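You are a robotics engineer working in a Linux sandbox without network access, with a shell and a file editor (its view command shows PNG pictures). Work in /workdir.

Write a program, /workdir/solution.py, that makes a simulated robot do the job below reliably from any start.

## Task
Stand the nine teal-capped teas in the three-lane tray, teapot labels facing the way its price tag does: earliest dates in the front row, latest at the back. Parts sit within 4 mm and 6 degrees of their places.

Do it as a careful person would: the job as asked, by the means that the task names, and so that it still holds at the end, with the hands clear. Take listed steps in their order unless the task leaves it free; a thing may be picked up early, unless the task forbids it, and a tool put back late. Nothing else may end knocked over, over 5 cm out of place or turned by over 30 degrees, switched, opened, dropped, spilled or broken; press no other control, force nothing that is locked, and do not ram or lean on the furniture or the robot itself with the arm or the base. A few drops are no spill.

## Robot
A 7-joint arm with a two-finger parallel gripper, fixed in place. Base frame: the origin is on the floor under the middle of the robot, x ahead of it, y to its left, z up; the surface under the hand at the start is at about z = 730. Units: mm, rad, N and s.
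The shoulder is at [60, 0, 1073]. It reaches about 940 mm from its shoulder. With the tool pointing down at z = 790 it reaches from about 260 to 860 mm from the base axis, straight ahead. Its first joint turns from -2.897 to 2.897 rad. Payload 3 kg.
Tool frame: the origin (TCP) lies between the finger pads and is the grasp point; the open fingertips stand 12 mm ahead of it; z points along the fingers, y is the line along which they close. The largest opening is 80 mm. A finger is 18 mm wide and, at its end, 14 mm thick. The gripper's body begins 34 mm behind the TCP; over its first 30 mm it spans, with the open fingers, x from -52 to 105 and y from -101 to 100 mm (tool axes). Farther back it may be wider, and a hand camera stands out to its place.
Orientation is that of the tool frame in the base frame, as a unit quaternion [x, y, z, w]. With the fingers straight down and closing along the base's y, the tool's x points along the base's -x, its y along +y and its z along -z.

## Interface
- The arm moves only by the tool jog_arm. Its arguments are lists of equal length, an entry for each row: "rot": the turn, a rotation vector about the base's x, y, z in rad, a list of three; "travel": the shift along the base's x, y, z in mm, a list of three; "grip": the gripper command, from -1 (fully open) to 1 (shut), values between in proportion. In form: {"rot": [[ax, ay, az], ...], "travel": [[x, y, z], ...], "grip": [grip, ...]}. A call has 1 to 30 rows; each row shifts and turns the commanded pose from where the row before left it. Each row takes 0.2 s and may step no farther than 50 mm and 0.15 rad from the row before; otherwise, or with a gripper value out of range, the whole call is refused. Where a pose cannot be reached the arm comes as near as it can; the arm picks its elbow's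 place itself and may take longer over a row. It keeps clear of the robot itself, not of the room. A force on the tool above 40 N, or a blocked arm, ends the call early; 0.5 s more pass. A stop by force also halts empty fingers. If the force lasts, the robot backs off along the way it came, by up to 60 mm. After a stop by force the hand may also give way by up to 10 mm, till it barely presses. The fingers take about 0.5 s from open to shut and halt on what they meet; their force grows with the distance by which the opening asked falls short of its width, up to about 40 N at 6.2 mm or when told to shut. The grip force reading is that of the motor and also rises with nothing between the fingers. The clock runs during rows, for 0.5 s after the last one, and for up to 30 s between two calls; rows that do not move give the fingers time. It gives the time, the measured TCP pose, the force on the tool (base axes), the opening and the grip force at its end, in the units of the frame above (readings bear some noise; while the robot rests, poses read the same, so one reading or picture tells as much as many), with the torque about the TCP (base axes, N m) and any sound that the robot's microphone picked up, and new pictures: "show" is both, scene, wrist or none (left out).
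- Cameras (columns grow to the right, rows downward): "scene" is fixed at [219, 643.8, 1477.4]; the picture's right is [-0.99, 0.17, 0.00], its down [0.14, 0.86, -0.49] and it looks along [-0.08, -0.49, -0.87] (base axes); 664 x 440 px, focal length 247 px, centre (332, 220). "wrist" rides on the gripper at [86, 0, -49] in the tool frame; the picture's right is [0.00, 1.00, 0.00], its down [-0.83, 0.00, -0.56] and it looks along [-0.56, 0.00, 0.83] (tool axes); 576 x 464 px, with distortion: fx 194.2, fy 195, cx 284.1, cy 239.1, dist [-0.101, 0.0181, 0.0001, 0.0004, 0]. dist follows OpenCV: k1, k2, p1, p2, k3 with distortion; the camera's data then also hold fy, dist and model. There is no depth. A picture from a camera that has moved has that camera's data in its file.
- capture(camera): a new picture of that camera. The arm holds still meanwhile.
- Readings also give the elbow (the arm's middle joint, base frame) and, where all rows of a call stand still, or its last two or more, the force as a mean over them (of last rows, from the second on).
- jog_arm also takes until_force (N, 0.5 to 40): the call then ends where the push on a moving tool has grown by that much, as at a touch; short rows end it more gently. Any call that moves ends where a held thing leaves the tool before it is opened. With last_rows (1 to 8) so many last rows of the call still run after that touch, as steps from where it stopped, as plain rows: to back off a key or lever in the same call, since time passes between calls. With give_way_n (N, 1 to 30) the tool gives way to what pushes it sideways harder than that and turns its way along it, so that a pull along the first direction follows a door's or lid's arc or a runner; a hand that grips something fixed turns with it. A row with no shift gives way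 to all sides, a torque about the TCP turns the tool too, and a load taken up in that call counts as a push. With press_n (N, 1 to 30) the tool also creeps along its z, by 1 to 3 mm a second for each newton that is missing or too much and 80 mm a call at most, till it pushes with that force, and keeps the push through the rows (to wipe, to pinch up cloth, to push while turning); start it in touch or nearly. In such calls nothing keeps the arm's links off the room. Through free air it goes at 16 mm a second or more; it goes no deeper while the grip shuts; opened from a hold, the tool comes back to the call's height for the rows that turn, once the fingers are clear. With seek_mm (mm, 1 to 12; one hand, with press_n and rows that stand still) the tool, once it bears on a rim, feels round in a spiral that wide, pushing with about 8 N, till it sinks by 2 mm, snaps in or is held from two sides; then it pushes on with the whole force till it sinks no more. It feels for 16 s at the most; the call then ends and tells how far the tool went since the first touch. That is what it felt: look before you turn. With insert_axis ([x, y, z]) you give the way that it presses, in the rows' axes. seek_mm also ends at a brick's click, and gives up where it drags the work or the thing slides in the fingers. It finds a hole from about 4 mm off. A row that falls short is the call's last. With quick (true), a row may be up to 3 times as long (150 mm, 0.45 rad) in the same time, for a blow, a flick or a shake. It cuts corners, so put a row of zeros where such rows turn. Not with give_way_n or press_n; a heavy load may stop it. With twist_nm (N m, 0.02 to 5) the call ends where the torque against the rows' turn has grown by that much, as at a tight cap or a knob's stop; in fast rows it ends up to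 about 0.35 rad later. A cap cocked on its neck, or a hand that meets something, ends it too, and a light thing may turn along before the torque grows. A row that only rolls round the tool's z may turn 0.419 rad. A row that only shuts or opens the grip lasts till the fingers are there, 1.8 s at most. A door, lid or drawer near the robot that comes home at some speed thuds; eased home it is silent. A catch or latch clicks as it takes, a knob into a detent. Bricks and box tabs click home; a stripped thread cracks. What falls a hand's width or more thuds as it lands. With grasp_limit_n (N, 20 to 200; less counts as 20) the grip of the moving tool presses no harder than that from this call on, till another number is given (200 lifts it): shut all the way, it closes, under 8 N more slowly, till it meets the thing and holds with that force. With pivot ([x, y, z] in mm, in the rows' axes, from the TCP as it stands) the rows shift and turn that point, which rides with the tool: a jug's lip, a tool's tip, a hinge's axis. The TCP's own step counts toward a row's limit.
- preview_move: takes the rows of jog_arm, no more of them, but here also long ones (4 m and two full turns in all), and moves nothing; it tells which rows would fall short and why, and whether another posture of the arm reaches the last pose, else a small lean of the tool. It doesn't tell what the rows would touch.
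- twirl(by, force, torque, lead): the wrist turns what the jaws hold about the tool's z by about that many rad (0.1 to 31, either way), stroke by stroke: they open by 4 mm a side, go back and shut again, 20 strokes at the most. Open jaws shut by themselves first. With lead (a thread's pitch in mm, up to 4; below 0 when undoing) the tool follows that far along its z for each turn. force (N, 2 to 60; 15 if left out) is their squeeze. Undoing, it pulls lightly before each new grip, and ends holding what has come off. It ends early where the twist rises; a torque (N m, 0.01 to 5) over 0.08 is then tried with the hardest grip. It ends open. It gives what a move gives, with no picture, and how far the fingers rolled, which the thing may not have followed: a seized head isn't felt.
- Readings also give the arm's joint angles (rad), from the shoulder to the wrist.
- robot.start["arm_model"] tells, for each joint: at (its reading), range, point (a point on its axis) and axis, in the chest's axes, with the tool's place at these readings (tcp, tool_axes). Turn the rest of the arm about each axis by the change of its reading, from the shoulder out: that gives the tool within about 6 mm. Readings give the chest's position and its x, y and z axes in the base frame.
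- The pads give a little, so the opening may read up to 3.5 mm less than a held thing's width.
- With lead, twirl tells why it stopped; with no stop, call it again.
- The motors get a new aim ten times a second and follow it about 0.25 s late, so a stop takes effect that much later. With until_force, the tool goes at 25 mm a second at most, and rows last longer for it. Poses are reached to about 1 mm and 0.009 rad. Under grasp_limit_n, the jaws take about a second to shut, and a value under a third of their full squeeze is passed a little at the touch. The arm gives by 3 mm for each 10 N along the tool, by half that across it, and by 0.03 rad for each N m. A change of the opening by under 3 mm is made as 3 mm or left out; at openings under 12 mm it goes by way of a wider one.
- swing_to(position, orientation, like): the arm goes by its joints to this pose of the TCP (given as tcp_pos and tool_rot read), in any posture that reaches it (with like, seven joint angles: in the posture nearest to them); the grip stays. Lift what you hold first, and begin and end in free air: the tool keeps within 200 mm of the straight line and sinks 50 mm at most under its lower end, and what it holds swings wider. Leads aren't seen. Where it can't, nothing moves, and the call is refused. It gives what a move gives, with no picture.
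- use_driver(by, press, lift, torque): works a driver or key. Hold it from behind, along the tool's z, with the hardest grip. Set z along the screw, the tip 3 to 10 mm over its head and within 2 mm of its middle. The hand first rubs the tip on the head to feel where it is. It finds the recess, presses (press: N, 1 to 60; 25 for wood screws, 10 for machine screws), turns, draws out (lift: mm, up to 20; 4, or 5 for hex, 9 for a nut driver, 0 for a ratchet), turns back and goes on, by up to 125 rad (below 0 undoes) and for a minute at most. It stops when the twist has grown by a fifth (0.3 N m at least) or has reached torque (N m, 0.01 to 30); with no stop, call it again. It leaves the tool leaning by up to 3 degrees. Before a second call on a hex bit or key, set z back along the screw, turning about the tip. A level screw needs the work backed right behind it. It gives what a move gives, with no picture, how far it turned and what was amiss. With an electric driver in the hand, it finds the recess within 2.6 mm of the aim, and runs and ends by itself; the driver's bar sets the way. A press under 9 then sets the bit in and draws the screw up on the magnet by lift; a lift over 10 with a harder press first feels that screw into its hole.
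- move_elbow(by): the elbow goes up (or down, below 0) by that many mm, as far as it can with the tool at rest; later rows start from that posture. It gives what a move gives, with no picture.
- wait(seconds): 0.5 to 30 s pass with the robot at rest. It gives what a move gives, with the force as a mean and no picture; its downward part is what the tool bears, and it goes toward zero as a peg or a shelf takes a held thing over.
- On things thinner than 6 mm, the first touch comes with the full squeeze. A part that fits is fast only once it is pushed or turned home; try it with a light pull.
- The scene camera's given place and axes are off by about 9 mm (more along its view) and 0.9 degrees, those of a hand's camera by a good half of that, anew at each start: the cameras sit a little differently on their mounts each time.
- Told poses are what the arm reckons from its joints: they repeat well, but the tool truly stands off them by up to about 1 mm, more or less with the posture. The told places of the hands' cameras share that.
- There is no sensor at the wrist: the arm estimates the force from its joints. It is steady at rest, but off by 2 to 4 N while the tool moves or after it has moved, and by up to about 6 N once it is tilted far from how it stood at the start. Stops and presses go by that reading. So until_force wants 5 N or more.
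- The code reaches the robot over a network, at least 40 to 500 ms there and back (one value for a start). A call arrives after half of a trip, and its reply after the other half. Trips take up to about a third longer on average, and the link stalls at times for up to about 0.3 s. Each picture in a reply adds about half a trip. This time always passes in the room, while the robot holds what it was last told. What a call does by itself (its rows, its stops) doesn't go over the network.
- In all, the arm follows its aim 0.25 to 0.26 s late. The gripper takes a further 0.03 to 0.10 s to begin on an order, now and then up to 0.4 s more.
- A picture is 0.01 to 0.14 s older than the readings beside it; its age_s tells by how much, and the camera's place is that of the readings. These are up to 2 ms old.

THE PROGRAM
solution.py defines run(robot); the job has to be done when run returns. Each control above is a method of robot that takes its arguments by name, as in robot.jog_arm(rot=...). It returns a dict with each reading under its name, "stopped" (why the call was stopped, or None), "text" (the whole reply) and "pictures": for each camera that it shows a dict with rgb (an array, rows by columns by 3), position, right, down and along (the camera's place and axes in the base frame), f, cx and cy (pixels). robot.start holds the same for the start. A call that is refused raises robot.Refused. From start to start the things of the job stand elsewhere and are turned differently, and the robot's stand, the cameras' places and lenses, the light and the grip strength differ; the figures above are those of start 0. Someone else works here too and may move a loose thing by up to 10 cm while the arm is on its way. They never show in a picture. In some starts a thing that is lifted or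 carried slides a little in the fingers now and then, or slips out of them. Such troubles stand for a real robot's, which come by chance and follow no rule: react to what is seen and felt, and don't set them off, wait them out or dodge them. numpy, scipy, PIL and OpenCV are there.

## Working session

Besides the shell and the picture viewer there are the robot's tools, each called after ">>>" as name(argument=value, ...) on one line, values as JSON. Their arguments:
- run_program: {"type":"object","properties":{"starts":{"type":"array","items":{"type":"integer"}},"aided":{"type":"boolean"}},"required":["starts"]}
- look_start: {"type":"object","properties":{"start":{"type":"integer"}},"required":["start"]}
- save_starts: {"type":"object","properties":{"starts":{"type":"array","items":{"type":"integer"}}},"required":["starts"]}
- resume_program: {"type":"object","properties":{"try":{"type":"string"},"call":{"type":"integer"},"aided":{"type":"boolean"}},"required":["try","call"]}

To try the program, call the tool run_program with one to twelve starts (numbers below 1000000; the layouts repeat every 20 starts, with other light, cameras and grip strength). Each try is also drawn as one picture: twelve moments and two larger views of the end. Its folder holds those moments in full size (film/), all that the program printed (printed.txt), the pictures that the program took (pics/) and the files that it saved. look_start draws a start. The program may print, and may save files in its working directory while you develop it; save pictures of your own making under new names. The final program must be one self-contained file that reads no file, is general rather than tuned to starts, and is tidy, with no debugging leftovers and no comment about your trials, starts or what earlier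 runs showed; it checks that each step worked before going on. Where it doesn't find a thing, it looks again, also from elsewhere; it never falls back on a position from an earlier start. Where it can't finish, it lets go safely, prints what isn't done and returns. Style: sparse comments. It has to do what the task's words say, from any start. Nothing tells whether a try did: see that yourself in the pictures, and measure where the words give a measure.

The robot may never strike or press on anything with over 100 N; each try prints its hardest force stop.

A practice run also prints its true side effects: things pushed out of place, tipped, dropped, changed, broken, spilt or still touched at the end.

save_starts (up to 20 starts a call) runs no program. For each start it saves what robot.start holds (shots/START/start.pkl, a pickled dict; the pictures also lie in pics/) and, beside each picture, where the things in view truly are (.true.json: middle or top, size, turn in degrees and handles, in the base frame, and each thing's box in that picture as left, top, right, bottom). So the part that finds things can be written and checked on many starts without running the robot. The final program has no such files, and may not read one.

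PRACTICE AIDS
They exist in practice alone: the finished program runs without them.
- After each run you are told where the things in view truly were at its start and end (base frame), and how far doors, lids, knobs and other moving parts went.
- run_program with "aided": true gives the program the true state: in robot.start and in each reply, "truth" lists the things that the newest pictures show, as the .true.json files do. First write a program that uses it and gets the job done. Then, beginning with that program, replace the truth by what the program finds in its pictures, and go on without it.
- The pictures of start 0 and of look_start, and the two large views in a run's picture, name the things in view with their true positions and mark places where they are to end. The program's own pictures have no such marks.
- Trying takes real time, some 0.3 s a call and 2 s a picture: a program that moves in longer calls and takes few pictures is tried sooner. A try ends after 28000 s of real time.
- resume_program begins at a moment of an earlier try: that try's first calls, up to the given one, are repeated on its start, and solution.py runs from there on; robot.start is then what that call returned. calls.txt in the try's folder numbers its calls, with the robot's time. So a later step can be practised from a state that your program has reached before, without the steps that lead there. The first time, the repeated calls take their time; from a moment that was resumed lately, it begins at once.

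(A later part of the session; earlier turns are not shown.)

```bash
cd /workdir && python dev/ev.py 'runs/013*' | cut -c1-150; for s in 58 57 48; do grep -B9 "TROUBLE" runs/013_start$s/log.txt | grep -v "# stayed\|# assign"| cut -c1-200; echo =====; done
```

```text
runs/013_start45 n=9 rows=BFMMBFBFM maxpos=2.1 maxyaw=1.0 tilt=0 pics 88 touch 14 high 0 cpu 35 ['12 MAR 27', '16 MAY 27', '20 AUG 27']
runs/013_start48 n=9 rows=BFMMBFBFM maxpos=1.8 maxyaw=1.0 tilt=0 pics 137 touch 20 high 2 cpu 56 ['12 MAR 27', '16 MAY 27', '20 AUG 27']
    after pic ['78'] TROUBLE stopped in row 9: the held thing left the tool; the commanded pose is now the measured one
runs/013_start54 n=9 rows=BFMMBFBFM maxpos=1.8 maxyaw=1.0 tilt=0 pics 96 touch 14 high 0 cpu 44 ['12 MAR 27', '16 MAY 27', '20 AUG 27']
runs/013_start55 n=9 rows=BFMMBFBFM maxpos=1.5 maxyaw=1.0 tilt=0 pics 89 touch 11 high 0 cpu 45 ['12 MAR 27', '16 MAY 27', '20 AUG 27']
runs/013_start56 n=9 rows=BFMMBFBFM maxpos=2.7 maxyaw=1.0 tilt=0 pics 90 touch 16 high 0 cpu 36 ['12 MAR 27', '16 MAY 27', '20 AUG 27']
runs/013_start57 n=9 rows=BFMMBFBFM maxpos=1.5 maxyaw=2.0 tilt=0 pics 114 touch 16 high 0 cpu 48 ['12 MAR 27', '16 MAY 27', '20 AUG 27']
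    after pic ['50'] TROUBLE a tea slipped out of the fingers
    after pic ['87'] TROUBLE a tea slipped out of the fingers
runs/013_start58 n=9 rows=BFMMBFBFM maxpos=1.3 maxyaw=1.0 tilt=0 pics 120 touch 18 high 0 cpu 51 ['12 MAR 27', '16 MAY 27', '20 AUG 27']
    after pic ['32'] TROUBLE a place is out of reach
    after pic ['65'] TROUBLE stopped in row 7: the held thing left the tool; the commanded pose is now the measured one
runs/013_start59 n=9 rows=BFMMBFBFM maxpos=1.1 maxyaw=1.0 tilt=0 pics 88 touch 12 high 0 cpu 36 ['12 MAR 27', '16 MAY 27', '20 AUG 27']
96 jog_arm 181.3 [471.4, 51.1, 964.6] [ 0.06 -0.08  0.07  2.41 -0.04  1.11 -3.25] [-1.2, 0.1, -3.0] 80.0 
  # glide [471.8  51.2 965. ] [-0.4 -0.1 -0.4] [-0.001  0.002  0.002]
97 swing_to 188.6 [331.4, 80.9, 965.2] [-0.08 -0.78  0.45  3.    0.4   0.91  1.56] [1.9, 0.7, -0.2] 80.0 
98 jog_arm 189.8 [331.4, 80.9, 965.2] [-0.08 -0.78  0.46  3.    0.41  0.91  1.57] [0.6, 1.3, -0.2] 80.0 
  # glide [331.4  81.2 965. ] [-0.  -0.3  0.2] [ 0.004  0.001 -0.003]
99 PIC 32 wrist [] cpu 25
  # confirm <[440.2 181.5 807.6] yaw 81.7 tilt 0.0 ERR [-0.8 -0.5  0.6] -0.3 t0> 0.93 [-0.6 -0.6  0.7] 0.10
100 jog_arm 191.5 [331.2, 81.1, 931.5] [-0.17 -0.7   0.6   3.03  0.54  0.79  1.49] [-0.4, -0.5, 0.6] 80.0 
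  # glide [331.4  81.2 815. ] [ -0.2  -0.1 116.5] [ 0.004  0.001 -0.003]
  # TROUBLE a place is out of reach
--
217 jog_arm 386.9 [578.4, -293.5, 922.4] [-0.5   0.33 -0.02  2.04  0.01  0.78 -0.13] [-0.8, 0.1, 1.8] 58.3 
  # glide [ 578.5 -293.5  923.1] [-0.1  0.  -0.7] [0.    0.002 0.   ]
218 PIC 65 wrist [] cpu 42
  # confirm <[ 578.6 -293.7  806.7] yaw 113.4 tilt 0.0 ERR [ 0.6  0.3 -0.3] 0.4 t0> 0.99 [ 0.1 -0.1 -0.4] 0.70
219 jog_arm 389.4 [578.7, -293.4, 872.5] [-0.5   0.42 -0.02  2.05  0.01  0.68 -0.14] [-2.8, -0.6, -0.8] 58.3 
  # glide [ 578.6 -293.7  872.7] [ 0.1  0.3 -0.2] [ 0.     0.002 -0.001]
220 jog_arm 390.6 [578.7, -293.4, 872.6] [-0.5   0.42 -0.02  2.05  0.01  0.68 -0.14] [-2.9, -0.7, -0.7] 39.4 
221 jog_arm 392.4 [578.3, -293.5, 924.3] [-0.49  0.32 -0.02  2.04  0.01  0.78 -0.14] [-2.5, -1.4, -1.3] 0.0 stopped in row 7: the held thing left the tool; the commanded pose is 
  # glide [ 578.6 -293.7  924. ] [-0.3  0.2  0.3] [-0.002  0.    -0.001]
  # TROUBLE stopped in row 7: the held thing left the tool; the commanded pose is now the measured one
=====
163 jog_arm 293.3 [221.8, 433.1, 872.9] [ 1.13  0.11  0.08  2.53 -0.02  0.49 -2.3 ] [-0.1, -0.4, 1.8] 57.8 
  # glide [222.  433.1 872.3] [-0.2 -0.   0.6] [ 0.003 -0.004 -0.001]
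164 jog_arm 294.5 [221.8, 433.1, 872.8] [ 1.13  0.11  0.08  2.53 -0.02  0.49 -2.29] [-0.1, -0.6, 1.7] 39.5 
165 jog_arm 296.6 [222.1, 433.3, 924.3] [ 1.12 -0.01  0.09  2.51  0.    0.64 -2.31] [0.6, -0.1, 0.5] 27.7 stopped in row 7: the held thing left the tool; the commanded pose is 
  # glide [222.  433.1 924. ] [0.1 0.2 0.3] [-0.002 -0.    -0.001]
166 jog_arm 298.2 [222.4, 433.5, 930.4] [ 1.12 -0.02  0.09  2.51  0.    0.66 -2.31] [0.5, 1.0, -0.5] 0.0 
  # glide [222.1 433.3 930.3] [0.3 0.2 0.1] [0. 0. 0.]
167 jog_arm 299.4 [222.4, 433.5, 930.4] [ 1.12 -0.02  0.09  2.51  0.    0.66 -2.31] [0.5, 0.9, -0.5] 0.0 
  # glide [222.2 433.  930.3] [0.2 0.5 0.1] [-0.002 -0.     0.001]
  # TROUBLE a tea slipped out of the fingers
--
299 jog_arm 507.5 [142.9, 575.0, 872.1] [ 1.38  0.39  0.05  2.1  -0.04  0.65 -2.42] [0.0, -0.8, 1.0] 58.5 
  # glide [142.8 575.  872.3] [ 0.1 -0.  -0.2] [-0.004 -0.001  0.006]
300 jog_arm 509.2 [142.9, 575.0, 872.2] [ 1.38  0.39  0.05  2.1  -0.03  0.66 -2.42] [0.2, 0.4, 1.7] 39.1 
301 jog_arm 510.6 [142.9, 574.4, 921.1] [ 1.36  0.29  0.07  2.1  -0.03  0.75 -2.42] [0.1, 0.5, -1.1] 28.9 stopped in row 6: the held thing left the tool; the commanded pose is 
  # glide [142.8 575.  924. ] [ 0.1 -0.6 -2.9] [-0.001 -0.003 -0.003]
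302 jog_arm 512.2 [142.9, 574.0, 926.6] [ 1.36  0.28  0.07  2.09 -0.03  0.77 -2.42] [-0.3, -0.2, 0.1] 0.0 
  # glide [142.9 574.4 927.1] [ 0.  -0.4 -0.5] [-0.002 -0.001 -0.   ]
303 jog_arm 513.4 [142.8, 574.0, 926.5] [ 1.36  0.28  0.07  2.09 -0.03  0.77 -2.42] [-0.4, -0.2, 0.0] 0.0 
  # glide [143.3 574.2 927.1] [-0.5 -0.2 -0.6] [-0.003 -0.003 -0.003]
  # TROUBLE a tea slipped out of the fingers
=====
  # glide [325.9 531.  872.7] [-0.  -0.2 -0.2] [ 0.004  0.001 -0.002]
261 jog_arm 420.9 [325.8, 530.8, 872.4] [ 1.13  0.41 -0.02  2.06  0.02  0.66  0.46] [-1.5, 3.2, -1.9] 39.4 
262 jog_arm 422.9 [325.8, 530.9, 923.8] [ 1.12  0.32 -0.02  2.05  0.01  0.77  0.46] [-2.6, 0.3, -5.6] 39.4 
  # glide [325.9 531.  924. ] [-0.1 -0.1 -0.2] [ 0.004  0.001 -0.002]
263 PIC 78 wrist [('teal-capped tea bottle', [326.0, 531.0, 858.0], 171.0, 0)] cpu 35
  # in_hand <[326.  530.8 858.3] yaw 171.0 tilt 0.2 ERR [-0.  -0.2  0.3] 0.0 t0> 0.73 [-0.1 -0.4 -0.5] [0.  0.1 0.6]
  # route [array([431.7017, 312.3   ])]
264 jog_arm 425.6 [372.9, 434.0, 924.1] [ 0.88  0.17  0.07  2.26 -0.02  0.7  -0.71] [-1.8, 2.0, -1.1] 0.0 stopped in row 9: the held thing left the tool; the commanded pose is 
  # glide [451.  303.2 923.5] [-78.1 130.8   0.6] [ 0.001 -0.    -1.482]
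  # TROUBLE stopped in row 9: the held thing left the tool; the commanded pose is now the measured one
=====
```

```bash
cd /workdir && wc -l parts/*.py && cat dev/build.sh && cat parts/g_job.py
```

```text
  293 parts/a_view.py
  202 parts/b_bottle.py
  128 parts/c_tray.py
  130 parts/d_date.py
  206 parts/e_plan.py
   82 parts/f_arm.py
  459 parts/g_job.py
 1500 total
#!/bin/bash
cd /workdir
if [ "$1" = final ]; then cat parts/*.py | grep -v '^ *DEBUG(' > solution.py; else cat parts/*.py dev/hook.py $2 > solution.py; fi
python -m py_compile solution.py && wc -l solution.py
# ---------------------------------------------------------------- the job

SLOTS = [(lane, row) for lane in (0, -1, 1) for row in (0, 1, -1)]
ROUNDS = 20
SURE = np.array([1.0, 6.0, 1.0])


class Bottle:
    def __init__(self, pose):
        self.pose = pose
        self.evidence = [np.zeros(len(texts)) for texts, _ in FIELDS]
        self.readings = self.placings = 0

    @property
    def dated(self):
        lead = margins(self.evidence)
        return (lead >= SURE).all() or (self.readings >= 2 and lead[1] >= SURE[1]) or (self.readings >= 4 and lead[1] > 1)


def cluster_centres(points):
    points, centres = np.reshape(points, (-1, 3)), []
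    while len(points):
        near = apart(points, points[apart(points, points.mean(0)).argmax()]) < 250
        centres.append(points[near].mean(0))
        points = points[~near]
    return sorted(centres, key=bearing)


class Job:
    def __init__(self, robot):
        self.robot, self.arm = robot, Arm(robot)
        self.mount = np.zeros(6)
        self.tray = self.view = self.grasp = None
        self.bottles, self.homes, self.unfit, self.tried = [], [], [], []

    def poses(self, but=None):
        return [bottle.pose for bottle in self.bottles if bottle is not but]

    def slots(self):
        return [self.tray @ upright((lane * LANE_PITCH, row * ROW_PITCH - 0.3, 0), -np.pi / 2) for lane, row in SLOTS]

    def over_tray(self, point):
        return (np.abs(self.tray.local(point)[:2]) < [WALLS[-1], HALF_LENGTH]).all()

    def free_places(self, but=None):
        places = [p for p in self.homes + [slot.p for slot in self.slots()] if all(apart(p, q) > 10 for q in self.unfit)]
        return [p for p in places if gap_between([upright(p)], self.poses(but)) > (-2 if self.over_tray(p) else 6)]

    # Looking

    def look(self):
        picture = self.robot.capture(camera="wrist")["pictures"]["wrist"]
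        self.view = View(picture, self.mount, self.arm.tool, self.arm.opening)
        return self.view

    def look_from(self, place, yaw, pitch=0.0):
        roll = wrist_roll(Pose(place, tool_axes(yaw)))
        yaw += np.clip(roll, -ROLL_RANGE, ROLL_RANGE) - roll
        self.arm.travel(within_reach(Pose(place, tool_axes(yaw, pitch))))
        return self.look()

    def look_around(self, spot, offset=0.0, height=SURVEY):
        return [self.look_from(at_height(spot, height), bearing(spot) + ROLL_MIDDLE + offset + roll, -0.1)
                for roll in (-2.1, 0.0, 2.1)]

    def caps_in_scene(self):
        scene = View(self.robot.capture(camera="scene")["pictures"]["scene"], np.zeros(6))
        return [pose.p for pose in teal_discs(scene) if 250 < norm(pose.p[:2]) < 980]

    def locate_tray(self, views, spot, offset):
        for shift in [np.zeros(3), *ring(offset + np.arange(4) * np.pi / 2, 120)]:
            views += self.look_around(spot + shift, offset, HOVER)
            views.append(self.look_from(at_height(spot + shift, HOVER), bearing(spot) + offset, -0.4))
            if self.tray is None:
                self.mount = calibrate(views, self.mount)
            bottles = standing_bottles(views)
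            tray = find_tray(views[-7:], self.tray or striped_patch(views[-4:], spot + shift), bottles)
            if tray is None:
                continue
            for end in sorted((tray, tray.moved(0, UP * np.pi)), key=lambda end: -end.R[:, 1] @ end.p):
                views.append(self.look_from(at_height(end([0, -95, 0]), HOVER), end.yaw + np.pi / 2))
                if shows_tag(views[-1], end):
                    if self.tray is None:
                        self.mount = calibrate(views, self.mount, end)
                    return fit_tray(views, end, bottles)[0]
        raise Disturbed("the tray with its price tag was not found")

    def survey(self, offset):
        """Find the tray and all bottles."""
        self.arm.rise()
        self.arm.set_opening(80)
        spots = cluster_centres([pose.p for pose in self.poses()] or self.caps_in_scene())
        if len(spots) < 2 and self.tray is None:
            here = self.arm.tool.p
            sighted = [pose.p for view in self.look_around(here, offset, SURVEY + 100) for pose in standing_caps(view)]
            self.look_from(ring(bearing(here) - offset, 330, SURVEY + 100), bearing(here))
            spots = cluster_centres(sighted + self.caps_in_scene()) or [here]
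        views = [view for spot in spots for view in self.look_around(spot, offset)]
        if self.tray is None:
            self.tray = self.locate_tray(views, np.mean(spots, 0), offset)
        found = standing_bottles(views, self.poses())
        if len(found) < COUNT:
            found = self.search(views, found, offset)
        DEBUG('found', found, self.tray)
        if len(found) != COUNT:
            raise Disturbed(f"{len(found)} teas were found instead of {COUNT}")
        anchored = any(self.over_tray(new.p) and matches(old, new, 2, 6) for old in self.poses() for new in found)
        if not anchored and tray_moved(views, self.tray, found):
            self.tray = self.locate_tray(views, self.tray.p, offset)
            DEBUG('relocated', self.tray)
        self.adopt(found)
        self.homes = self.homes or [pose.p for pose in found if stands(pose) and not self.over_tray(pose.p)]

    def search(self, views, found, offset):
        """Look closer where a tea was last or a cap was glimpsed, then farther out."""
        hints = [pose.p for pose in self.poses()] + self.caps_in_scene()
        spots = cluster_centres([p for p in hints if all(apart(p, pose.p) > 45 for pose in found)]) or [self.tray.p]
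        fallen = []
        for spot in spots + [spots[0] + self.tray.R @ shift for shift in ([200, 0, 0], [-200, 0, 0], [0, 130, 0])]:
            if stays_inside(spot, DOWN, open_ground(self.homes + spots + [pose.p for pose in found])):
                views += self.look_around(spot, offset + 0.5, HOVER)
            found = [pose for pose in standing_bottles(views, self.poses()) if gap_between([pose], fallen) > -12]
            while len(found + fallen) < COUNT and (pose := fallen_bottle(views, spot, found + fallen)):
                views += self.look_around(pose(UP * HEIGHT / 2), offset - 0.5, HOVER)
                fallen.append(fallen_bottle(views, pose(UP * HEIGHT / 2), found + fallen) or pose)
            if len(found + fallen) >= COUNT:
                break
        return found + fallen

    def adopt(self, found):
        """Keep what is known of each bottle whose identity is certain."""
        for shift, degrees in ((15, 20), (40, 40), (np.inf, 360)):
            missed = [bottle for bottle in self.bottles if bottle.pose not in found]
            strays = [pose for pose in found if pose not in self.poses()]
            near = np.reshape([matches(b.pose, pose, shift, degrees) for b in missed for pose in strays], (len(missed), len(strays)))
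            for i, k in np.argwhere(near):
                if near[i].sum() == near[:, k].sum() == 1:
                    missed[i].pose = strays[k]
        known = {bottle.pose: bottle for bottle in self.bottles}
        self.bottles = [known.get(pose) or Bottle(pose) for pose in found]

    def confirm(self, bottle):
        """Check on a new picture that the bottles under the hand stand as known, and measure this one."""
        view = self.look()
        for other in self.bottles:
            close = stands(other.pose) and apart(other.pose.p, view.camera.p) < 170
            if close and cap_in_sight(view, other.pose, self.poses(other)):
                pose, support = fit_cap(view, other.pose)
                if support < 0.5 or apart(pose.p, other.pose.p) > 8:
                    raise Disturbed("a tea is not where it was")
        if any(all(apart(cap.p, cap_of(pose)) > 25 for pose in self.poses()) for cap in standing_caps(view)):
            raise Disturbed("a tea stands in a new place")
        if cap_in_sight(view, bottle.pose, self.poses(bottle)):
            pose, support = measure_bottle([view], bottle.pose, self.poses(bottle))
            DEBUG('confirm', [pose], support, (pose.p - bottle.pose.p).round(1), np.degrees(wrap(pose.yaw - bottle.pose.yaw)).round(1))
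            if support < 0.4 or not matches(pose, bottle.pose, 8, 15):
                raise Disturbed("a tea does not stand as it did")
            bottle.pose = pose

    # Reading

    def read(self, bottle):
        others = self.poses(bottle)
        tools, qualities = date_views(bottle.pose, others, self.view)
        DEBUG('read', self.bottles.index(bottle), qualities.max(0, initial=0).round(2))
        if bottle.readings or qualities.max(0, initial=0).min() < 1.05:
            self.carry(bottle, self.reading_pose(bottle))
            self.arm.set_opening(80)
            tools, qualities = date_views(bottle.pose, others, self.look())
        bottle.readings += 1
        for _ in range(min(3, len(tools))):
            wanted = 0.15 + (margins(bottle.evidence) < SURE) * [1, 2, 1]
            best = np.argmax(np.clip(qualities, 0.4, 1.5) @ wanted)
            tool = tools[best]
            DEBUG('view', qualities[best].round(2))
            qualities[[matches(tool, other, 15, 20) for other in tools]] = 0
            self.arm.travel(raised_to(tool, HOVER))
            self.confirm(bottle)
            self.arm.move(tool, step=15.0)
            view = self.look()
            pose, support = fit_bottle([view], bottle.pose, (2, 2, 2, 0, 0, 0.04), others)
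            DEBUG('low', [pose], support)
            bottle.evidence = pooled(bottle.evidence, date_evidence(view, pose if support > 0.4 else bottle.pose, others))
            DEBUG('margins', margins(bottle.evidence).round(1))
            if bottle.dated:
                break

    def reading_pose(self, bottle):
        """A pose in which the bottle shows its date to the camera."""
        def merit(pose):
            best = date_views(pose, self.poses(bottle), self.view)[1].max(0, initial=0)
            return min(best.min(), 1.5) - 0.03 * abs(wrap(pose.yaw - bottle.pose.yaw))

        place = self.parking(bottle).p if self.over_tray(bottle.pose.p) else bottle.pose.p
        return max((upright(place, bottle.pose.yaw + k * np.pi / 4) for k in range(1, 8)), key=merit)

    def parking(self, bottle, suits=lambda pose: True):
        poses = [pose for pose in (upright(p, bottle.pose.yaw) for p in self.free_places()) if suits(pose)]
        if not poses:
            raise Disturbed("there is no room to set a tea aside")
        return min(poses, key=lambda pose: apart(pose.p, bottle.pose.p) + 1e3 * self.over_tray(pose.p))

    # Handling

    def in_hand(self, bottle):
        """Measure where the held bottle is and how it sits in the fingers."""
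        if not self.arm.holding:
            raise Disturbed("a tea slipped out of the fingers")
        view = self.look()
        pose, support = measure_held(view, view.tool @ self.grasp.inverse(), self.poses(bottle))
        DEBUG('in_hand', [pose], support, view.tool.local(pose(UP * GRASP_Z)).round(1), np.degrees(rotvec(view.tool.R.T @ pose.R @ self.grasp.R)).round(1))
        if support > 0.4:
            self.grasp = pose.inverse() @ view.tool
        bottle.pose = view.tool @ self.grasp.inverse()
        return bottle.pose

    def grip(self, bottle):
        self.grasp = bottle.pose.inverse() @ self.arm.aim
        self.arm.set_opening(0)
        if not self.arm.holding:
            raise Disturbed("the fingers missed a tea")

    def carry(self, bottle, goal, check_tray=False):
        """Take a standing bottle by its cap and stand it at the goal, or else back where it was."""
        grasp = choose_grasp(bottle.pose, goal, self.poses(bottle))
        self.arm.travel(raised_to(bottle.pose @ grasp, HOVER))
        self.arm.set_opening(OPENING)
        self.arm.move((bottle.pose @ grasp).moved(UP * 50))
        self.confirm(bottle)
        start = bottle.pose
        self.arm.move(start @ grasp, step=12.0)
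        self.grip(bottle)
        try:
            self.bring(bottle, goal)
            if check_tray and tray_moved([self.view], self.tray, self.poses()):
                raise Disturbed("the tray is not where it was")
            if not self.set_down(bottle, goal):
                raise Disturbed("a tea would not go into its place")
        except Disturbed:
            bottle.pose = self.arm.tool @ self.grasp.inverse()
            if self.arm.holding:
                self.bring(bottle, start)
                self.set_down(bottle, start, slack=2.0)
            raise
        self.arm.move(self.arm.aim.moved(UP * 50), step=15.0)
        self.confirm(bottle)

    def bring(self, bottle, goal):
        """Take the held bottle to just over the goal, low over the table where there is a way."""
        if apart(bottle.pose.p, goal.p) < 10:
            self.arm.move(self.arm.aim.moved(UP * 6), step=5.0)
            self.arm.move(upright(bottle.pose.p + UP * 6, goal.yaw) @ self.grasp)
        else:
            self.arm.move(self.arm.aim.moved(UP * max(0, CARRY_FOOT - bottle.pose.p[2])), step=15.0)
            start = self.in_hand(bottle)
            others = self.poses(bottle)
            others += [cap for cap in standing_caps(self.view) if all(apart(cap.p, p.p) > 10 for p in self.poses())]
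            above = upright(at_height(stand_off(goal.p, others), CARRY_FOOT), goal.yaw)
            end, corners = above @ self.grasp, low_route(start.p, above.p, others, self.tray)
            DEBUG('route', corners)
            if corners is None:
                self.lift_clear(bottle)
                self.arm.move(within_reach(raised_to(above, OVER_CAPS) @ self.grasp))
                self.in_hand(bottle)
                self.arm.move(above @ self.grasp, step=12.0)
            else:
                self.arm.move(end, [at_height(corner, end.p[2]) for corner in corners], step=25.0)
        self.in_hand(bottle)

    def lift_clear(self, bottle):
        """Lift the held bottle over all others: straight up as far as the arm reaches, then inward."""
        centres, radii = hull_of([bottle.pose])
        start = self.arm.aim
        heights = start.p[2] + np.linspace(0, OVER_CAPS - (centres[:, 2] - radii).min() - 10, 9)[1:]
        way = [within_reach(raised_to(start, z)) for z in heights]
        self.arm.move(way[-1], [tool.p for tool in way[:-1]], step=15.0)

    def set_down(self, bottle, goal, slack=0.0):
        """Lower the bottle till it touches, and let go if it is seen to stand at the goal; tells whether it does."""
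        for attempt in range(5):
            lift, gain = (4, 0.65) if attempt else (0, 1.0)
            height = max(bottle.pose.p[2], goal.p[2]) + lift
            wanted, tool = raised_to(goal, height) @ self.grasp, self.arm.tool
            shift, rotation = (wanted.p - tool.p) * [gain, gain, 1], gain * rotvec(wanted.R @ tool.R.T)
            self.arm.move(self.arm.aim.moved(shift, rotation), step=5.0)
            self.arm.glide(self.arm.aim.moved(UP * (goal.p[2] - 7 - height)), step=4.0, until_force=6 + attempt)
            pose = self.in_hand(bottle)
            DEBUG('touch', (pose.p - goal.p).round(1), np.degrees(rotvec(pose.R @ goal.R.T)).round(1))
            loose = slack + 0.15 * attempt ** 2
            if abs(pose.p[2] - goal.p[2]) < 3 + 2 * loose and matches(pose, goal, 1.3 + loose, 2 + loose):
                self.arm.set_opening(OPENING)
                bottle.pose = upright(pose.p, pose.yaw)
                return True
        self.unfit.append(goal.p)
        return False

    def let_go(self):
        """Lower whatever is held until it rests, open the fingers and take the hand clear."""
        if self.arm.holding:
            self.arm.glide(raised_to(self.arm.aim, TABLE + 25), step=4.0, until_force=8)
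        if self.arm.grip == 1:
            self.arm.set_opening(np.clip(self.arm.opening + 18, OPENING, 80))
        self.arm.rise()

    # Fallen bottles

    def rests_for(self, bottle, grasp):
        """Where a fallen bottle can be put with this grasp, best first: (cost, pose)."""
        if by_cap(grasp):
            poses = [upright(p, yaw) for p in self.free_places(bottle) for yaw in np.radians(np.arange(0, 360, 20))]
        else:
            tools = [Pose(at_height(p, p[2] + RADIUS + 4), tool_axes(self.tray.yaw + yaw))
                     for p in cluster_centres(self.homes) for yaw in np.radians([-35, 0, 35, 145, 180, 215])]
            poses = [tool @ grasp.inverse() for tool in tools]
            poses = [pose for pose in poses if pose.axis @ (pose.p - self.tray.p) > 0 > pose.axis @ self.tray.R[:, 1] - 0.1]
        others = self.poses(bottle)
        costs = [awkwardness(pose @ grasp) + 0.3 * max(0, 8 - headroom(pose @ grasp, self.tray))
                 + 0.05 * max(0, 10 - gap_between([pose], others))
                 + 3 * sum(hinders(other, pose, grasp) for other in others) for pose in poses]
        return sorted(zip(costs, poses), key=lambda rest: rest[0])

    def plan_rescue(self, bottle):
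        plans = []
        for grasp in fallen_grasps(bottle.pose):
            tool = bottle.pose @ grasp
            if tool.axis[2] > -0.6 or not reachable(tool):
                continue
            cost = (2 + tool.axis[2] + grasp.axis[2]) + 0.3 * max(0, 8 - headroom(tool, self.tray))
            cost += sum(in_the_way(other, bottle.pose, grasp) for other in self.poses(bottle))
            cost += 12 * fingers_meet_walls(tool, OPENING, self.tray) if by_cap(grasp) else 6
            cost += 8 * sum(matches(tool, earlier, 15, 12) for earlier in self.tried)
            plans += [(cost + extra / 3, grasp, rest) for extra, rest in self.rests_for(bottle, grasp)[:1]]
        DEBUG('plans', [(round(float(c), 1), round(g.p[2]), round(float(np.arccos(-g.R[2, 2])), 2)) for c, g, r in plans])
        if not plans:
            raise Disturbed("a fallen tea is out of reach")
        return min(plans, key=lambda plan: plan[0])[1:]

    def rescue(self, bottle):
        """Stand a fallen bottle up, or, where its cap is shut in, lay it in the open first."""
        grasp, rest = self.plan_rescue(bottle)

        def suits(pose):
            return not in_the_way(pose, bottle.pose, grasp) and not hinders(pose, rest, grasp)

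        for other in sorted(self.bottles, key=lambda other: apart(other.pose.p, bottle.pose.p)):
            if stands(other.pose) and not suits(other.pose):
                self.carry(other, self.parking(other, suits))
        self.tried.append(bottle.pose @ grasp)
        self.arm.travel(within_reach(raised_to(bottle.pose @ grasp, HOVER)))
        self.arm.set_opening(OPENING if by_cap(grasp) else 76)
        self.confirm(bottle)
        tool = bottle.pose @ grasp
        self.arm.move(tool.moved(UP * 45), step=15.0)
        self.arm.glide(tool, step=4.0, until_force=7)
        if norm(self.arm.tool.p - tool.p) > 22:
            raise Disturbed("the fingers did not get down to a fallen tea")
        self.grip(bottle)
        for _ in range(3):
            if self.arm.holding:
                self.put_away(bottle)
        self.let_go()

    def put_away(self, bottle):
        self.lift_clear(bottle)
        self.in_hand(bottle)
        if by_cap(self.grasp):
            self.arm.move(within_reach(raised_to(self.arm.aim, OVER_CAPS + GRASP_Z)), step=20.0)
        height = self.arm.aim.p[2]
        for _, rest in self.rests_for(bottle, self.grasp)[:40]:
            if self.arm.can_pass(raised_to(rest @ self.grasp, height), rest @ self.grasp):
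                break
        else:
            raise Disturbed("there is no way to put a fallen tea down")
        self.arm.move(raised_to(rest @ self.grasp, height))
        self.in_hand(bottle)
        self.arm.move(raised_to(rest @ self.grasp, height))
        self.arm.move(rest.moved(UP * 45) @ self.grasp, step=15.0)
        if not by_cap(self.grasp):
            return self.let_go()
        self.in_hand(bottle)
        self.set_down(bottle, rest, slack=2.0)

    # Deciding

    def misplaced(self):
        """(bottle, its slot) for all that are not there yet."""
        dates, slots = decide_dates([bottle.evidence for bottle in self.bottles]), self.slots()
        rows = {row: sorted(dates)[3 * row + 3:3 * row + 6] for row in (-1, 0, 1)}
        gaps = np.array([[apart(slot.p, pose.p) for pose in self.poses()] for slot in slots])
        wrong = np.array([[date not in rows[row] for date in dates] for _, row in SLOTS])
        chosen = [self.bottles[i] for i in linear_sum_assignment(gaps ** 2 + 1e7 * (gaps > 20) + 1e9 * wrong)[1]]
        DEBUG('assign', [date_text(dates[self.bottles.index(b)]) for b in chosen])
        return [(bottle, slot) for bottle, slot in zip(chosen, slots)
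                if not matches(bottle.pose, slot, *((2.2, 4.5) if bottle.placings < 4 else (4, 6)))]

    def fill_tray(self):
        def blockers(bottle, slot):
            return [other for other, _ in moves if other is not bottle and apart(other.pose.p, slot.p) < 2 * RADIUS]

        def urgency(move):
            bottle, slot = move
            others = self.poses(bottle)
            corners = low_route(bottle.pose.p, stand_off(slot.p, others), others, self.tray)
            lane, row = np.round(self.tray.local(slot.p)[:2] / ROW_PITCH)
            return bool(blockers(*move)), abs(lane), abs(row), 9 if corners is None else len(corners)

        for _ in range(3 * COUNT):
            moves = self.misplaced()
            if not moves:
                return
            bottle, slot = min(moves, key=urgency)
            for other in blockers(bottle, slot):
                self.carry(other, self.parking(other))
            bottle.placings += 1
            self.carry(bottle, slot, check_tray=bottle.placings == 1)

    def advance(self):
        """Do the next part of the job; tells whether nothing was left to do."""
        fallen = [bottle for bottle in self.bottles if not stands(bottle.pose)]
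        if fallen:
            self.rescue(max(fallen, key=lambda bottle: bottle.pose(UP * HEIGHT / 2)[2]))
            return False
        for bottle in sorted(self.bottles, key=lambda bottle: bearing(bottle.pose.p)):
            while not bottle.dated:
                if bottle.readings >= 5:
                    raise Disturbed("a date could not be read")
                self.read(bottle)
        done = not self.misplaced()
        self.fill_tray()
        return done

    def work(self):
        """Gives what is left undone, or None."""
        trouble, vain_surveys = None, 0
        for attempt in range(ROUNDS):
            try:
                vain_surveys += 1
                self.survey(0.5 * np.sin(2.4 * attempt))
                vain_surveys = 0
                if self.advance():
                    return None
                trouble = "some teas are not in their places"
            except (Disturbed, self.robot.Refused) as error:
                trouble = str(error)
                print("Looking again:", trouble)
                DEBUG('TROUBLE', trouble)
                self.let_go()
                if vain_surveys == 4:
                    break
        return trouble


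def run(robot):
    job = Job(robot)
    try:
        trouble = job.work()
    finally:
        job.let_go()
    print(f"Not done: {trouble}." if trouble else "All nine teas stand in the tray, earliest dates in front.")
```

```bash
cd /workdir && cat parts/f_arm.py parts/e_plan.py
```

```text
# ---------------------------------------------------------------- the arm

class Disturbed(Exception):
    """A step did not go as planned: the scene has to be looked at anew."""


class Arm:
    def __init__(self, robot):
        self.robot, self.state, self.grip = robot, robot.start, -1.0
        self.aim = self.tool

    @property
    def tool(self):
        return Pose(np.array(self.state["tcp_pos"], float), Rotation.from_quat(self.state["tool_rot"]).as_matrix())

    @property
    def opening(self):
        return self.state["opening"]

    @property
    def holding(self):
        return self.grip == 1 and self.opening > CAP_R

    def set_opening(self, opening):
        self.grip = float(1 - opening / 40)
        self.state = self.robot.jog_arm(rot=[[0, 0, 0]] * 2, travel=[[0, 0, 0]] * 2, grip=[self.grip] * 2)

    def rows(self, path):
        steps = list(zip(path, path[1:]))
        return dict(rot=[rotvec(b.R @ a.R.T).tolist() for a, b in steps],
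                    travel=[(b.p - a.p).tolist() for a, b in steps], grip=[self.grip] * len(steps))

    def can_pass(self, *goals):
        path = [self.aim]
        for goal in goals:
            path += rows_between(path[-1], goal, (), 30.0)[::-5][::-1]
        try:
            return "would fall short" not in self.robot.preview_move(**self.rows(path))["text"]
        except self.robot.Refused:
            return False

    def glide(self, goal, via=(), step=30.0, **limits):
        """Move in straight lines; tells whether the tool arrived."""
        path = [self.aim] + rows_between(self.aim, goal, via, step) + [goal]
        for first in range(0, len(path) - 1, 30):
            part = path[first:first + 31]
            self.state, self.aim = self.robot.jog_arm(**self.rows(part), **limits), part[-1]
            DEBUG('glide', self.aim.p.round(1), (self.tool.p - self.aim.p).round(1), rotvec(self.tool.R @ self.aim.R.T).round(3))
            if self.state["stopped"] or norm(self.tool.p - self.aim.p) > 6 or not matches(self.tool, self.aim, 6, 3):
                self.aim = self.tool
                return False
        return True

    def move(self, goal, via=(), step=30.0, **limits):
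        if not self.glide(goal, via, step, **limits):
            raise Disturbed(self.state["stopped"] or "a place is out of reach")

    def rise(self):
        """Go straight up till the hand is over the caps, and take out a strong lean."""
        depth = (HAND[:, 3] - HAND[:, :3] @ self.aim.R[2]).max()
        height = max(HOVER, OVER_CAPS + depth)
        if self.tool.p[2] < height - 3:
            self.glide(raised_to(self.aim, height), step=20.0)
        lean, yaw = lean_and_yaw(self.aim.R)
        if norm(lean) > 0.45 and self.tool.p[2] > height - 15:
            self.glide(within_reach(Pose(self.aim.p, tool_axes(yaw))))

    def travel(self, goal):
        """Take the empty hand over everything to a pose at hovering height or above, with the elbow up."""
        self.rise()
        posture = [bearing(goal.p), 0.1, 0.0, 2.2, 0.0, 0.8, -wrist_roll(goal) - ROLL_MIDDLE]
        try:
            self.state = self.robot.swing_to(position=goal.p.tolist(), like=[float(q) for q in posture],
                                             orientation=Rotation.from_matrix(goal.R).as_quat().tolist())
        except self.robot.Refused:
            return self.move(goal, step=45.0)
        self.aim = goal if not self.state["stopped"] and norm(self.tool.p - goal.p) < 10 else self.tool
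        if self.state["stopped"]:
            raise Disturbed(self.state["stopped"])
        self.move(goal)


# ---------------------------------------------------------------- planning

SHOULDER = np.array([60.0, 0.0, 1073.0])
DOWN = np.diag([-1.0, 1.0, -1.0])
CASE_RIM, CLUTTER_TOP, OVER_CAPS = TABLE + 26, TABLE + 62, TABLE + 175
CARRY_FOOT, HOVER, SURVEY = TABLE + 55, TABLE + 235, TABLE + 275
GRASP_Z, OPENING = 139.0, 58.0
ROLL_MIDDLE, ROLL_RANGE = np.pi / 4, 2.7
HAND = np.array(
    [(x, y, -54, 20) for x in (-28, -7, 14) for y in range(-84, 85, 24)]
    + [(0, y, -85, 32) for y in (-70, -35, 35, 70)] + [(0, 0, z, 56) for z in (-110, -160, -210)]
    + [(93, y, -57, 23) for y in (-13, 13)] + [(65, 0, -78, 18)], float)


def tool_axes(yaw, pitch=0.0):
    """Fingers down and the camera looking along yaw; a positive pitch raises its gaze."""
    return turn(UP * yaw) @ turn([0, -pitch, 0]) @ DOWN


def lean_and_yaw(R):
    lean = swing(-UP, R[:, 2])
    return lean, heading(-(turn(-lean) @ R)[:, 0])


def bearing(point):
    return heading(point - SHOULDER)


def wrist_roll(tool):
    """How far the last joint stands from the middle of its range."""
    return wrap(lean_and_yaw(tool.R)[1] - bearing(tool.p) - ROLL_MIDDLE)


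def stretch(tool):
    flange = tool.p - 207 * tool.axis - SHOULDER
    return norm(flange - 88 * unit(flange - tool.axis * (flange @ tool.axis)))


def reachable(tool):
    return stretch(tool) < 714 and norm(tool.p[:2]) > 315 and abs(wrist_roll(tool)) < ROLL_RANGE


def within_reach(tool):
    outward = ring(bearing(tool.p))
    for _ in range(150):
        if stretch(tool) < 714 and norm(tool.p[:2]) > 315:
            break
        tool = tool.moved(outward * (4 if norm(tool.p[:2]) < 400 else -4))
    return tool


def hand_balls(opening):
    fingers = [(0, side * (opening / 2 + y), z, r) for side in (-1, 1) for y, z, r in ((7, 4, 9), (10, -8, 11), (18, -25, 17))]
    return np.vstack([fingers, HAND])


def lowest_height(places, R, bottles, margin, opening=80.0, ground=CLUTTER_TOP):
    """How low the TCP may sink straight down at each place before the hand nears a bottle or other things."""
    balls = hand_balls(opening)
    offsets = balls[:, :3] @ R.T
    centres, radii = hull_of(bottles)
    shifted = (centres[None] - offsets[:, None]).reshape(-1, 3)
    reach = (radii[None] + balls[:, 3:] + margin).ravel()
    overlap = reach ** 2 - ((places[:, None, :2] - shifted[:, :2]) ** 2).sum(-1)
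    needed = np.where(overlap > 0, shifted[:, 2] + np.sqrt(np.abs(overlap)), 0)
    return needed.max(1, initial=ground + margin + (balls[:, 3] - offsets[:, 2]).max())


def open_ground(points):
    """Half-planes of the space that is known to be free of walls: round these points and toward the robot."""
    outline = np.vstack([p + ring(np.arange(12) * np.pi / 6, 135) for p in [*points, np.zeros(3)]])
    corners = cv2.convexHull(outline[:, :2].astype(np.float32))[:, 0]
    normals = unit(np.roll(corners, -1, 0) - corners)[:, ::-1] * [1, -1]
    return normals, (normals * corners).sum(1)


def stays_inside(places, R, ground):
    normals, limits = ground
    extent = ((HAND[:, :3] @ R.T)[:, :2] @ normals.T + HAND[:, 3:]).max(0)
    return (places[..., :2] @ normals.T + extent < limits).all(-1)


def date_views(pose, others, model):
    """Tool poses from which to read a bottle, with the pixels per mm that each gives on year, month and day."""
    camera = model.tool.inverse() @ model.camera
    ends = np.array([middle + side * 2.2 * len(texts[0]) for texts, middle in FIELDS for side in (-1, 1)])
    marks = pose(on_back_label(ends[:, None] + [0, 1, 0], [0, 0, -1]))
    sides, distances = np.meshgrid(np.radians(np.arange(-36, 69, 8)), (75, 85, 97, 112, 130, 155))
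    eyes = pose(ring(np.pi + sides.ravel(), distances.ravel()))
    near = [pose] + [other for other in others if apart(other.p, pose.p) < 400]
    ground = open_ground([b.p for b in [pose] + others])
    usable = cv2.erode(model.free, np.ones((41, 41)))
    tools, qualities = [], []
    for yaw, pitch in product(np.radians(np.arange(0, 360, 15)), (0.0, 0.3)):
        R = tool_axes(yaw, pitch)
        places = eyes - R @ camera.p
        places[:, 2] = lowest_height(places, R, near, 10)
        for place in places[stays_inside(places, R, ground)]:
            tool = Pose(place, R)
            eye = tool @ camera
            pixels = model.pixel(eye.local(marks))
            jacobians = pixels[:, 1:] - pixels[:, :1]
            quality = np.linalg.svd(jacobians, compute_uv=False)[:, 1]
            quality *= (np.linalg.det(jacobians) > 0) * pick(usable, pixels[:, 0])
            if quality[2:4].min() > 0.7 and reachable(tool) and reachable(Pose(at_height(place, HOVER), R)):
                tools.append(tool)
                qualities.append((quality * ~hidden(marks[:, 0], eye.p, near[1:])).reshape(3, 2).min(1))
    return tools, np.reshape(qualities, (-1, 3))


def finger_room(tool, bottles):
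    balls = hand_balls(OPENING)
    return clearance((tool(balls[:, :3]), balls[:, 3]), hull_of(bottles))


def in_the_way(other, pose, grasp):
    """Whether another bottle hinders the hand from coming straight down on, or with, a bottle in this pose."""
    tool = pose @ grasp
    return lowest_height(tool.p[None], tool.R, [other], 5, 80, 0)[0] > tool.p[2]


def hinders(other, pose, grasp):
    return apart(other.p, pose.p) < 320 and (gap_between([pose], [other]) < -2 or in_the_way(other, pose, grasp))


def headroom(tool, tray):
    """How far the hand's body stays above the tray, the cases and the things behind them."""
    x, y, z = tray.local(tool(HAND[:, :3])).T
    over_tray = (np.abs(x) < WALLS[-1] + 20) & (np.abs(y) < HALF_LENGTH + 30)
    below = np.select([y > 140, over_tray], [CLUTTER_TOP, tray.p[2] + WALL_HEIGHT], CASE_RIM)
    return (tray.p[2] + z - HAND[:, 3] - below).min()


def fingers_meet_walls(tool, opening, tray):
    tips = [(x, side * (opening / 2 + y), 12) for x in (-9, 9) for side in (-1, 1) for y in (-8, 0, 7, 14)]
    x, y, z = tray.local(tool(tips)).T
    on_wall = (np.abs(x[:, None] - WALLS).min(1) < 5) | (np.abs(y) > HALF_LENGTH - 3)
    return (on_wall & (z < WALL_HEIGHT) & (np.abs(x) < WALLS[-1] + 5) & (np.abs(y) < HALF_LENGTH + 10)).any()


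def fallen_grasps(pose):
    """Grasps from above on a fallen bottle: by the cap, to stand it up, or by the body, to shift it."""
    down = heading(-pose.R[2])
    for pitch in (0.0, 0.3, 0.6, 0.8, 1.0, 1.15, 1.3, 1.42):
        yield Pose(UP * GRASP_Z - ring(down, 2 * np.sin(pitch)), tool_axes(down, pitch))
    for z, flip in product((65, 45, 85), (0, np.pi)):
        yield Pose(UP * z - ring(down, 4), tool_axes(down, np.pi / 2) @ turn(UP * flip))


def awkwardness(tool):
    """A leaning hand suits the arm best when it points across the line from the shoulder."""
    outward = tool.axis @ ring(bearing(tool.p))
    return abs(outward - 0.2) + 0.3 * abs(wrist_roll(tool)) + 50 * (not reachable(tool))


def choose_grasp(start, goal, others):
    """The tool's pose in the bottle's frame that suits both ends of a move."""
    def merit(grasp):
        ends = start @ grasp, goal @ grasp
        roll = max(abs(wrist_roll(tool)) for tool in ends)
        return min(10, *(finger_room(tool, others) for tool in ends)) - roll - 100 * (roll > ROLL_RANGE - 0.15)

    return max((Pose(UP * GRASP_Z, tool_axes(yaw)) for yaw in np.radians(np.arange(0, 360, 5))), key=merit)


def stand_off(place, others):
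    """The place, eased away from close neighbours."""
    for other in others:
        place = place + ring(heading(place - other.p), np.clip(2 * RADIUS + 7 - apart(place, other.p), 0, 6))
    return place


def low_route(start, goal, others, tray):
    """Corners of the shortest way between the other bottles, over the strip of cases and tray; None if shut in."""
    clear = 2 * RADIUS + 11
    posts = np.reshape([other(UP * z)[:2] for other in others for z in (25, 75, 125)], (-1, 2))
    around = (np.unique(posts.round(), axis=0)[:, None] + ring(np.arange(12) * np.pi / 6, clear + 6)[:, :2]).reshape(-1, 2)
    around = around[np.abs((around - tray.p[:2]) @ tray.R[:2, 1]) < 110]
    nodes = np.vstack([start[:2], goal[:2], around])
    spans, offsets = nodes - nodes[:, None], posts - nodes[:, None]
    share = np.clip(np.einsum("abi,api->abp", spans, offsets) / (norm(spans)[..., None] ** 2 + 1e-9), 0, 1)
    passing = norm(offsets[:, None] - share[..., None] * spans[:, :, None])
    allowed = np.full(offsets.shape[:2], clear)
    allowed[:2] = np.minimum(clear, norm(offsets[:2]) - 0.1)
    free = (passing >= np.minimum(allowed, allowed[:, None])).all(-1)
    lengths, onward = dijkstra((norm(spans) + 10) * free, indices=1, return_predecessors=True)
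    if lengths[0] > apart(start, goal) + 200:
        return None
    way = [onward[0]]
    while way[-1] != 1:
        way.append(onward[way[-1]])
    return list(nodes[way[:-1]])


def rows_between(start, goal, via, step):
    """Poses from start to goal, easing in and out, that turn the wrist the way its range allows."""
    (lean, yaw), goal_lean = lean_and_yaw(start.R), lean_and_yaw(goal.R)[0]
    twist = wrap(bearing(goal.p) - bearing(start.p)) + wrist_roll(goal) - wrist_roll(start)
    corners = np.array([start.p, *via, goal.p])
    covered = np.r_[0, np.cumsum(norm(np.diff(corners, axis=0)) + 1e-9)]
    count = int(np.ceil(max(covered[-1] / step, (abs(twist) + norm(goal_lean - lean)) / 0.14)))
    shares = np.cumsum([0.3, 0.7] + [1] * (count - 2) + [0.7, 0.3] if count > 1 else [0.5, 0.5]) / count
    return [Pose(np.array([np.interp(s * covered[-1], covered, c) for c in corners.T]),
                 turn(lean + s * (goal_lean - lean)) @ tool_axes(yaw + s * twist)) for s in shares]
```

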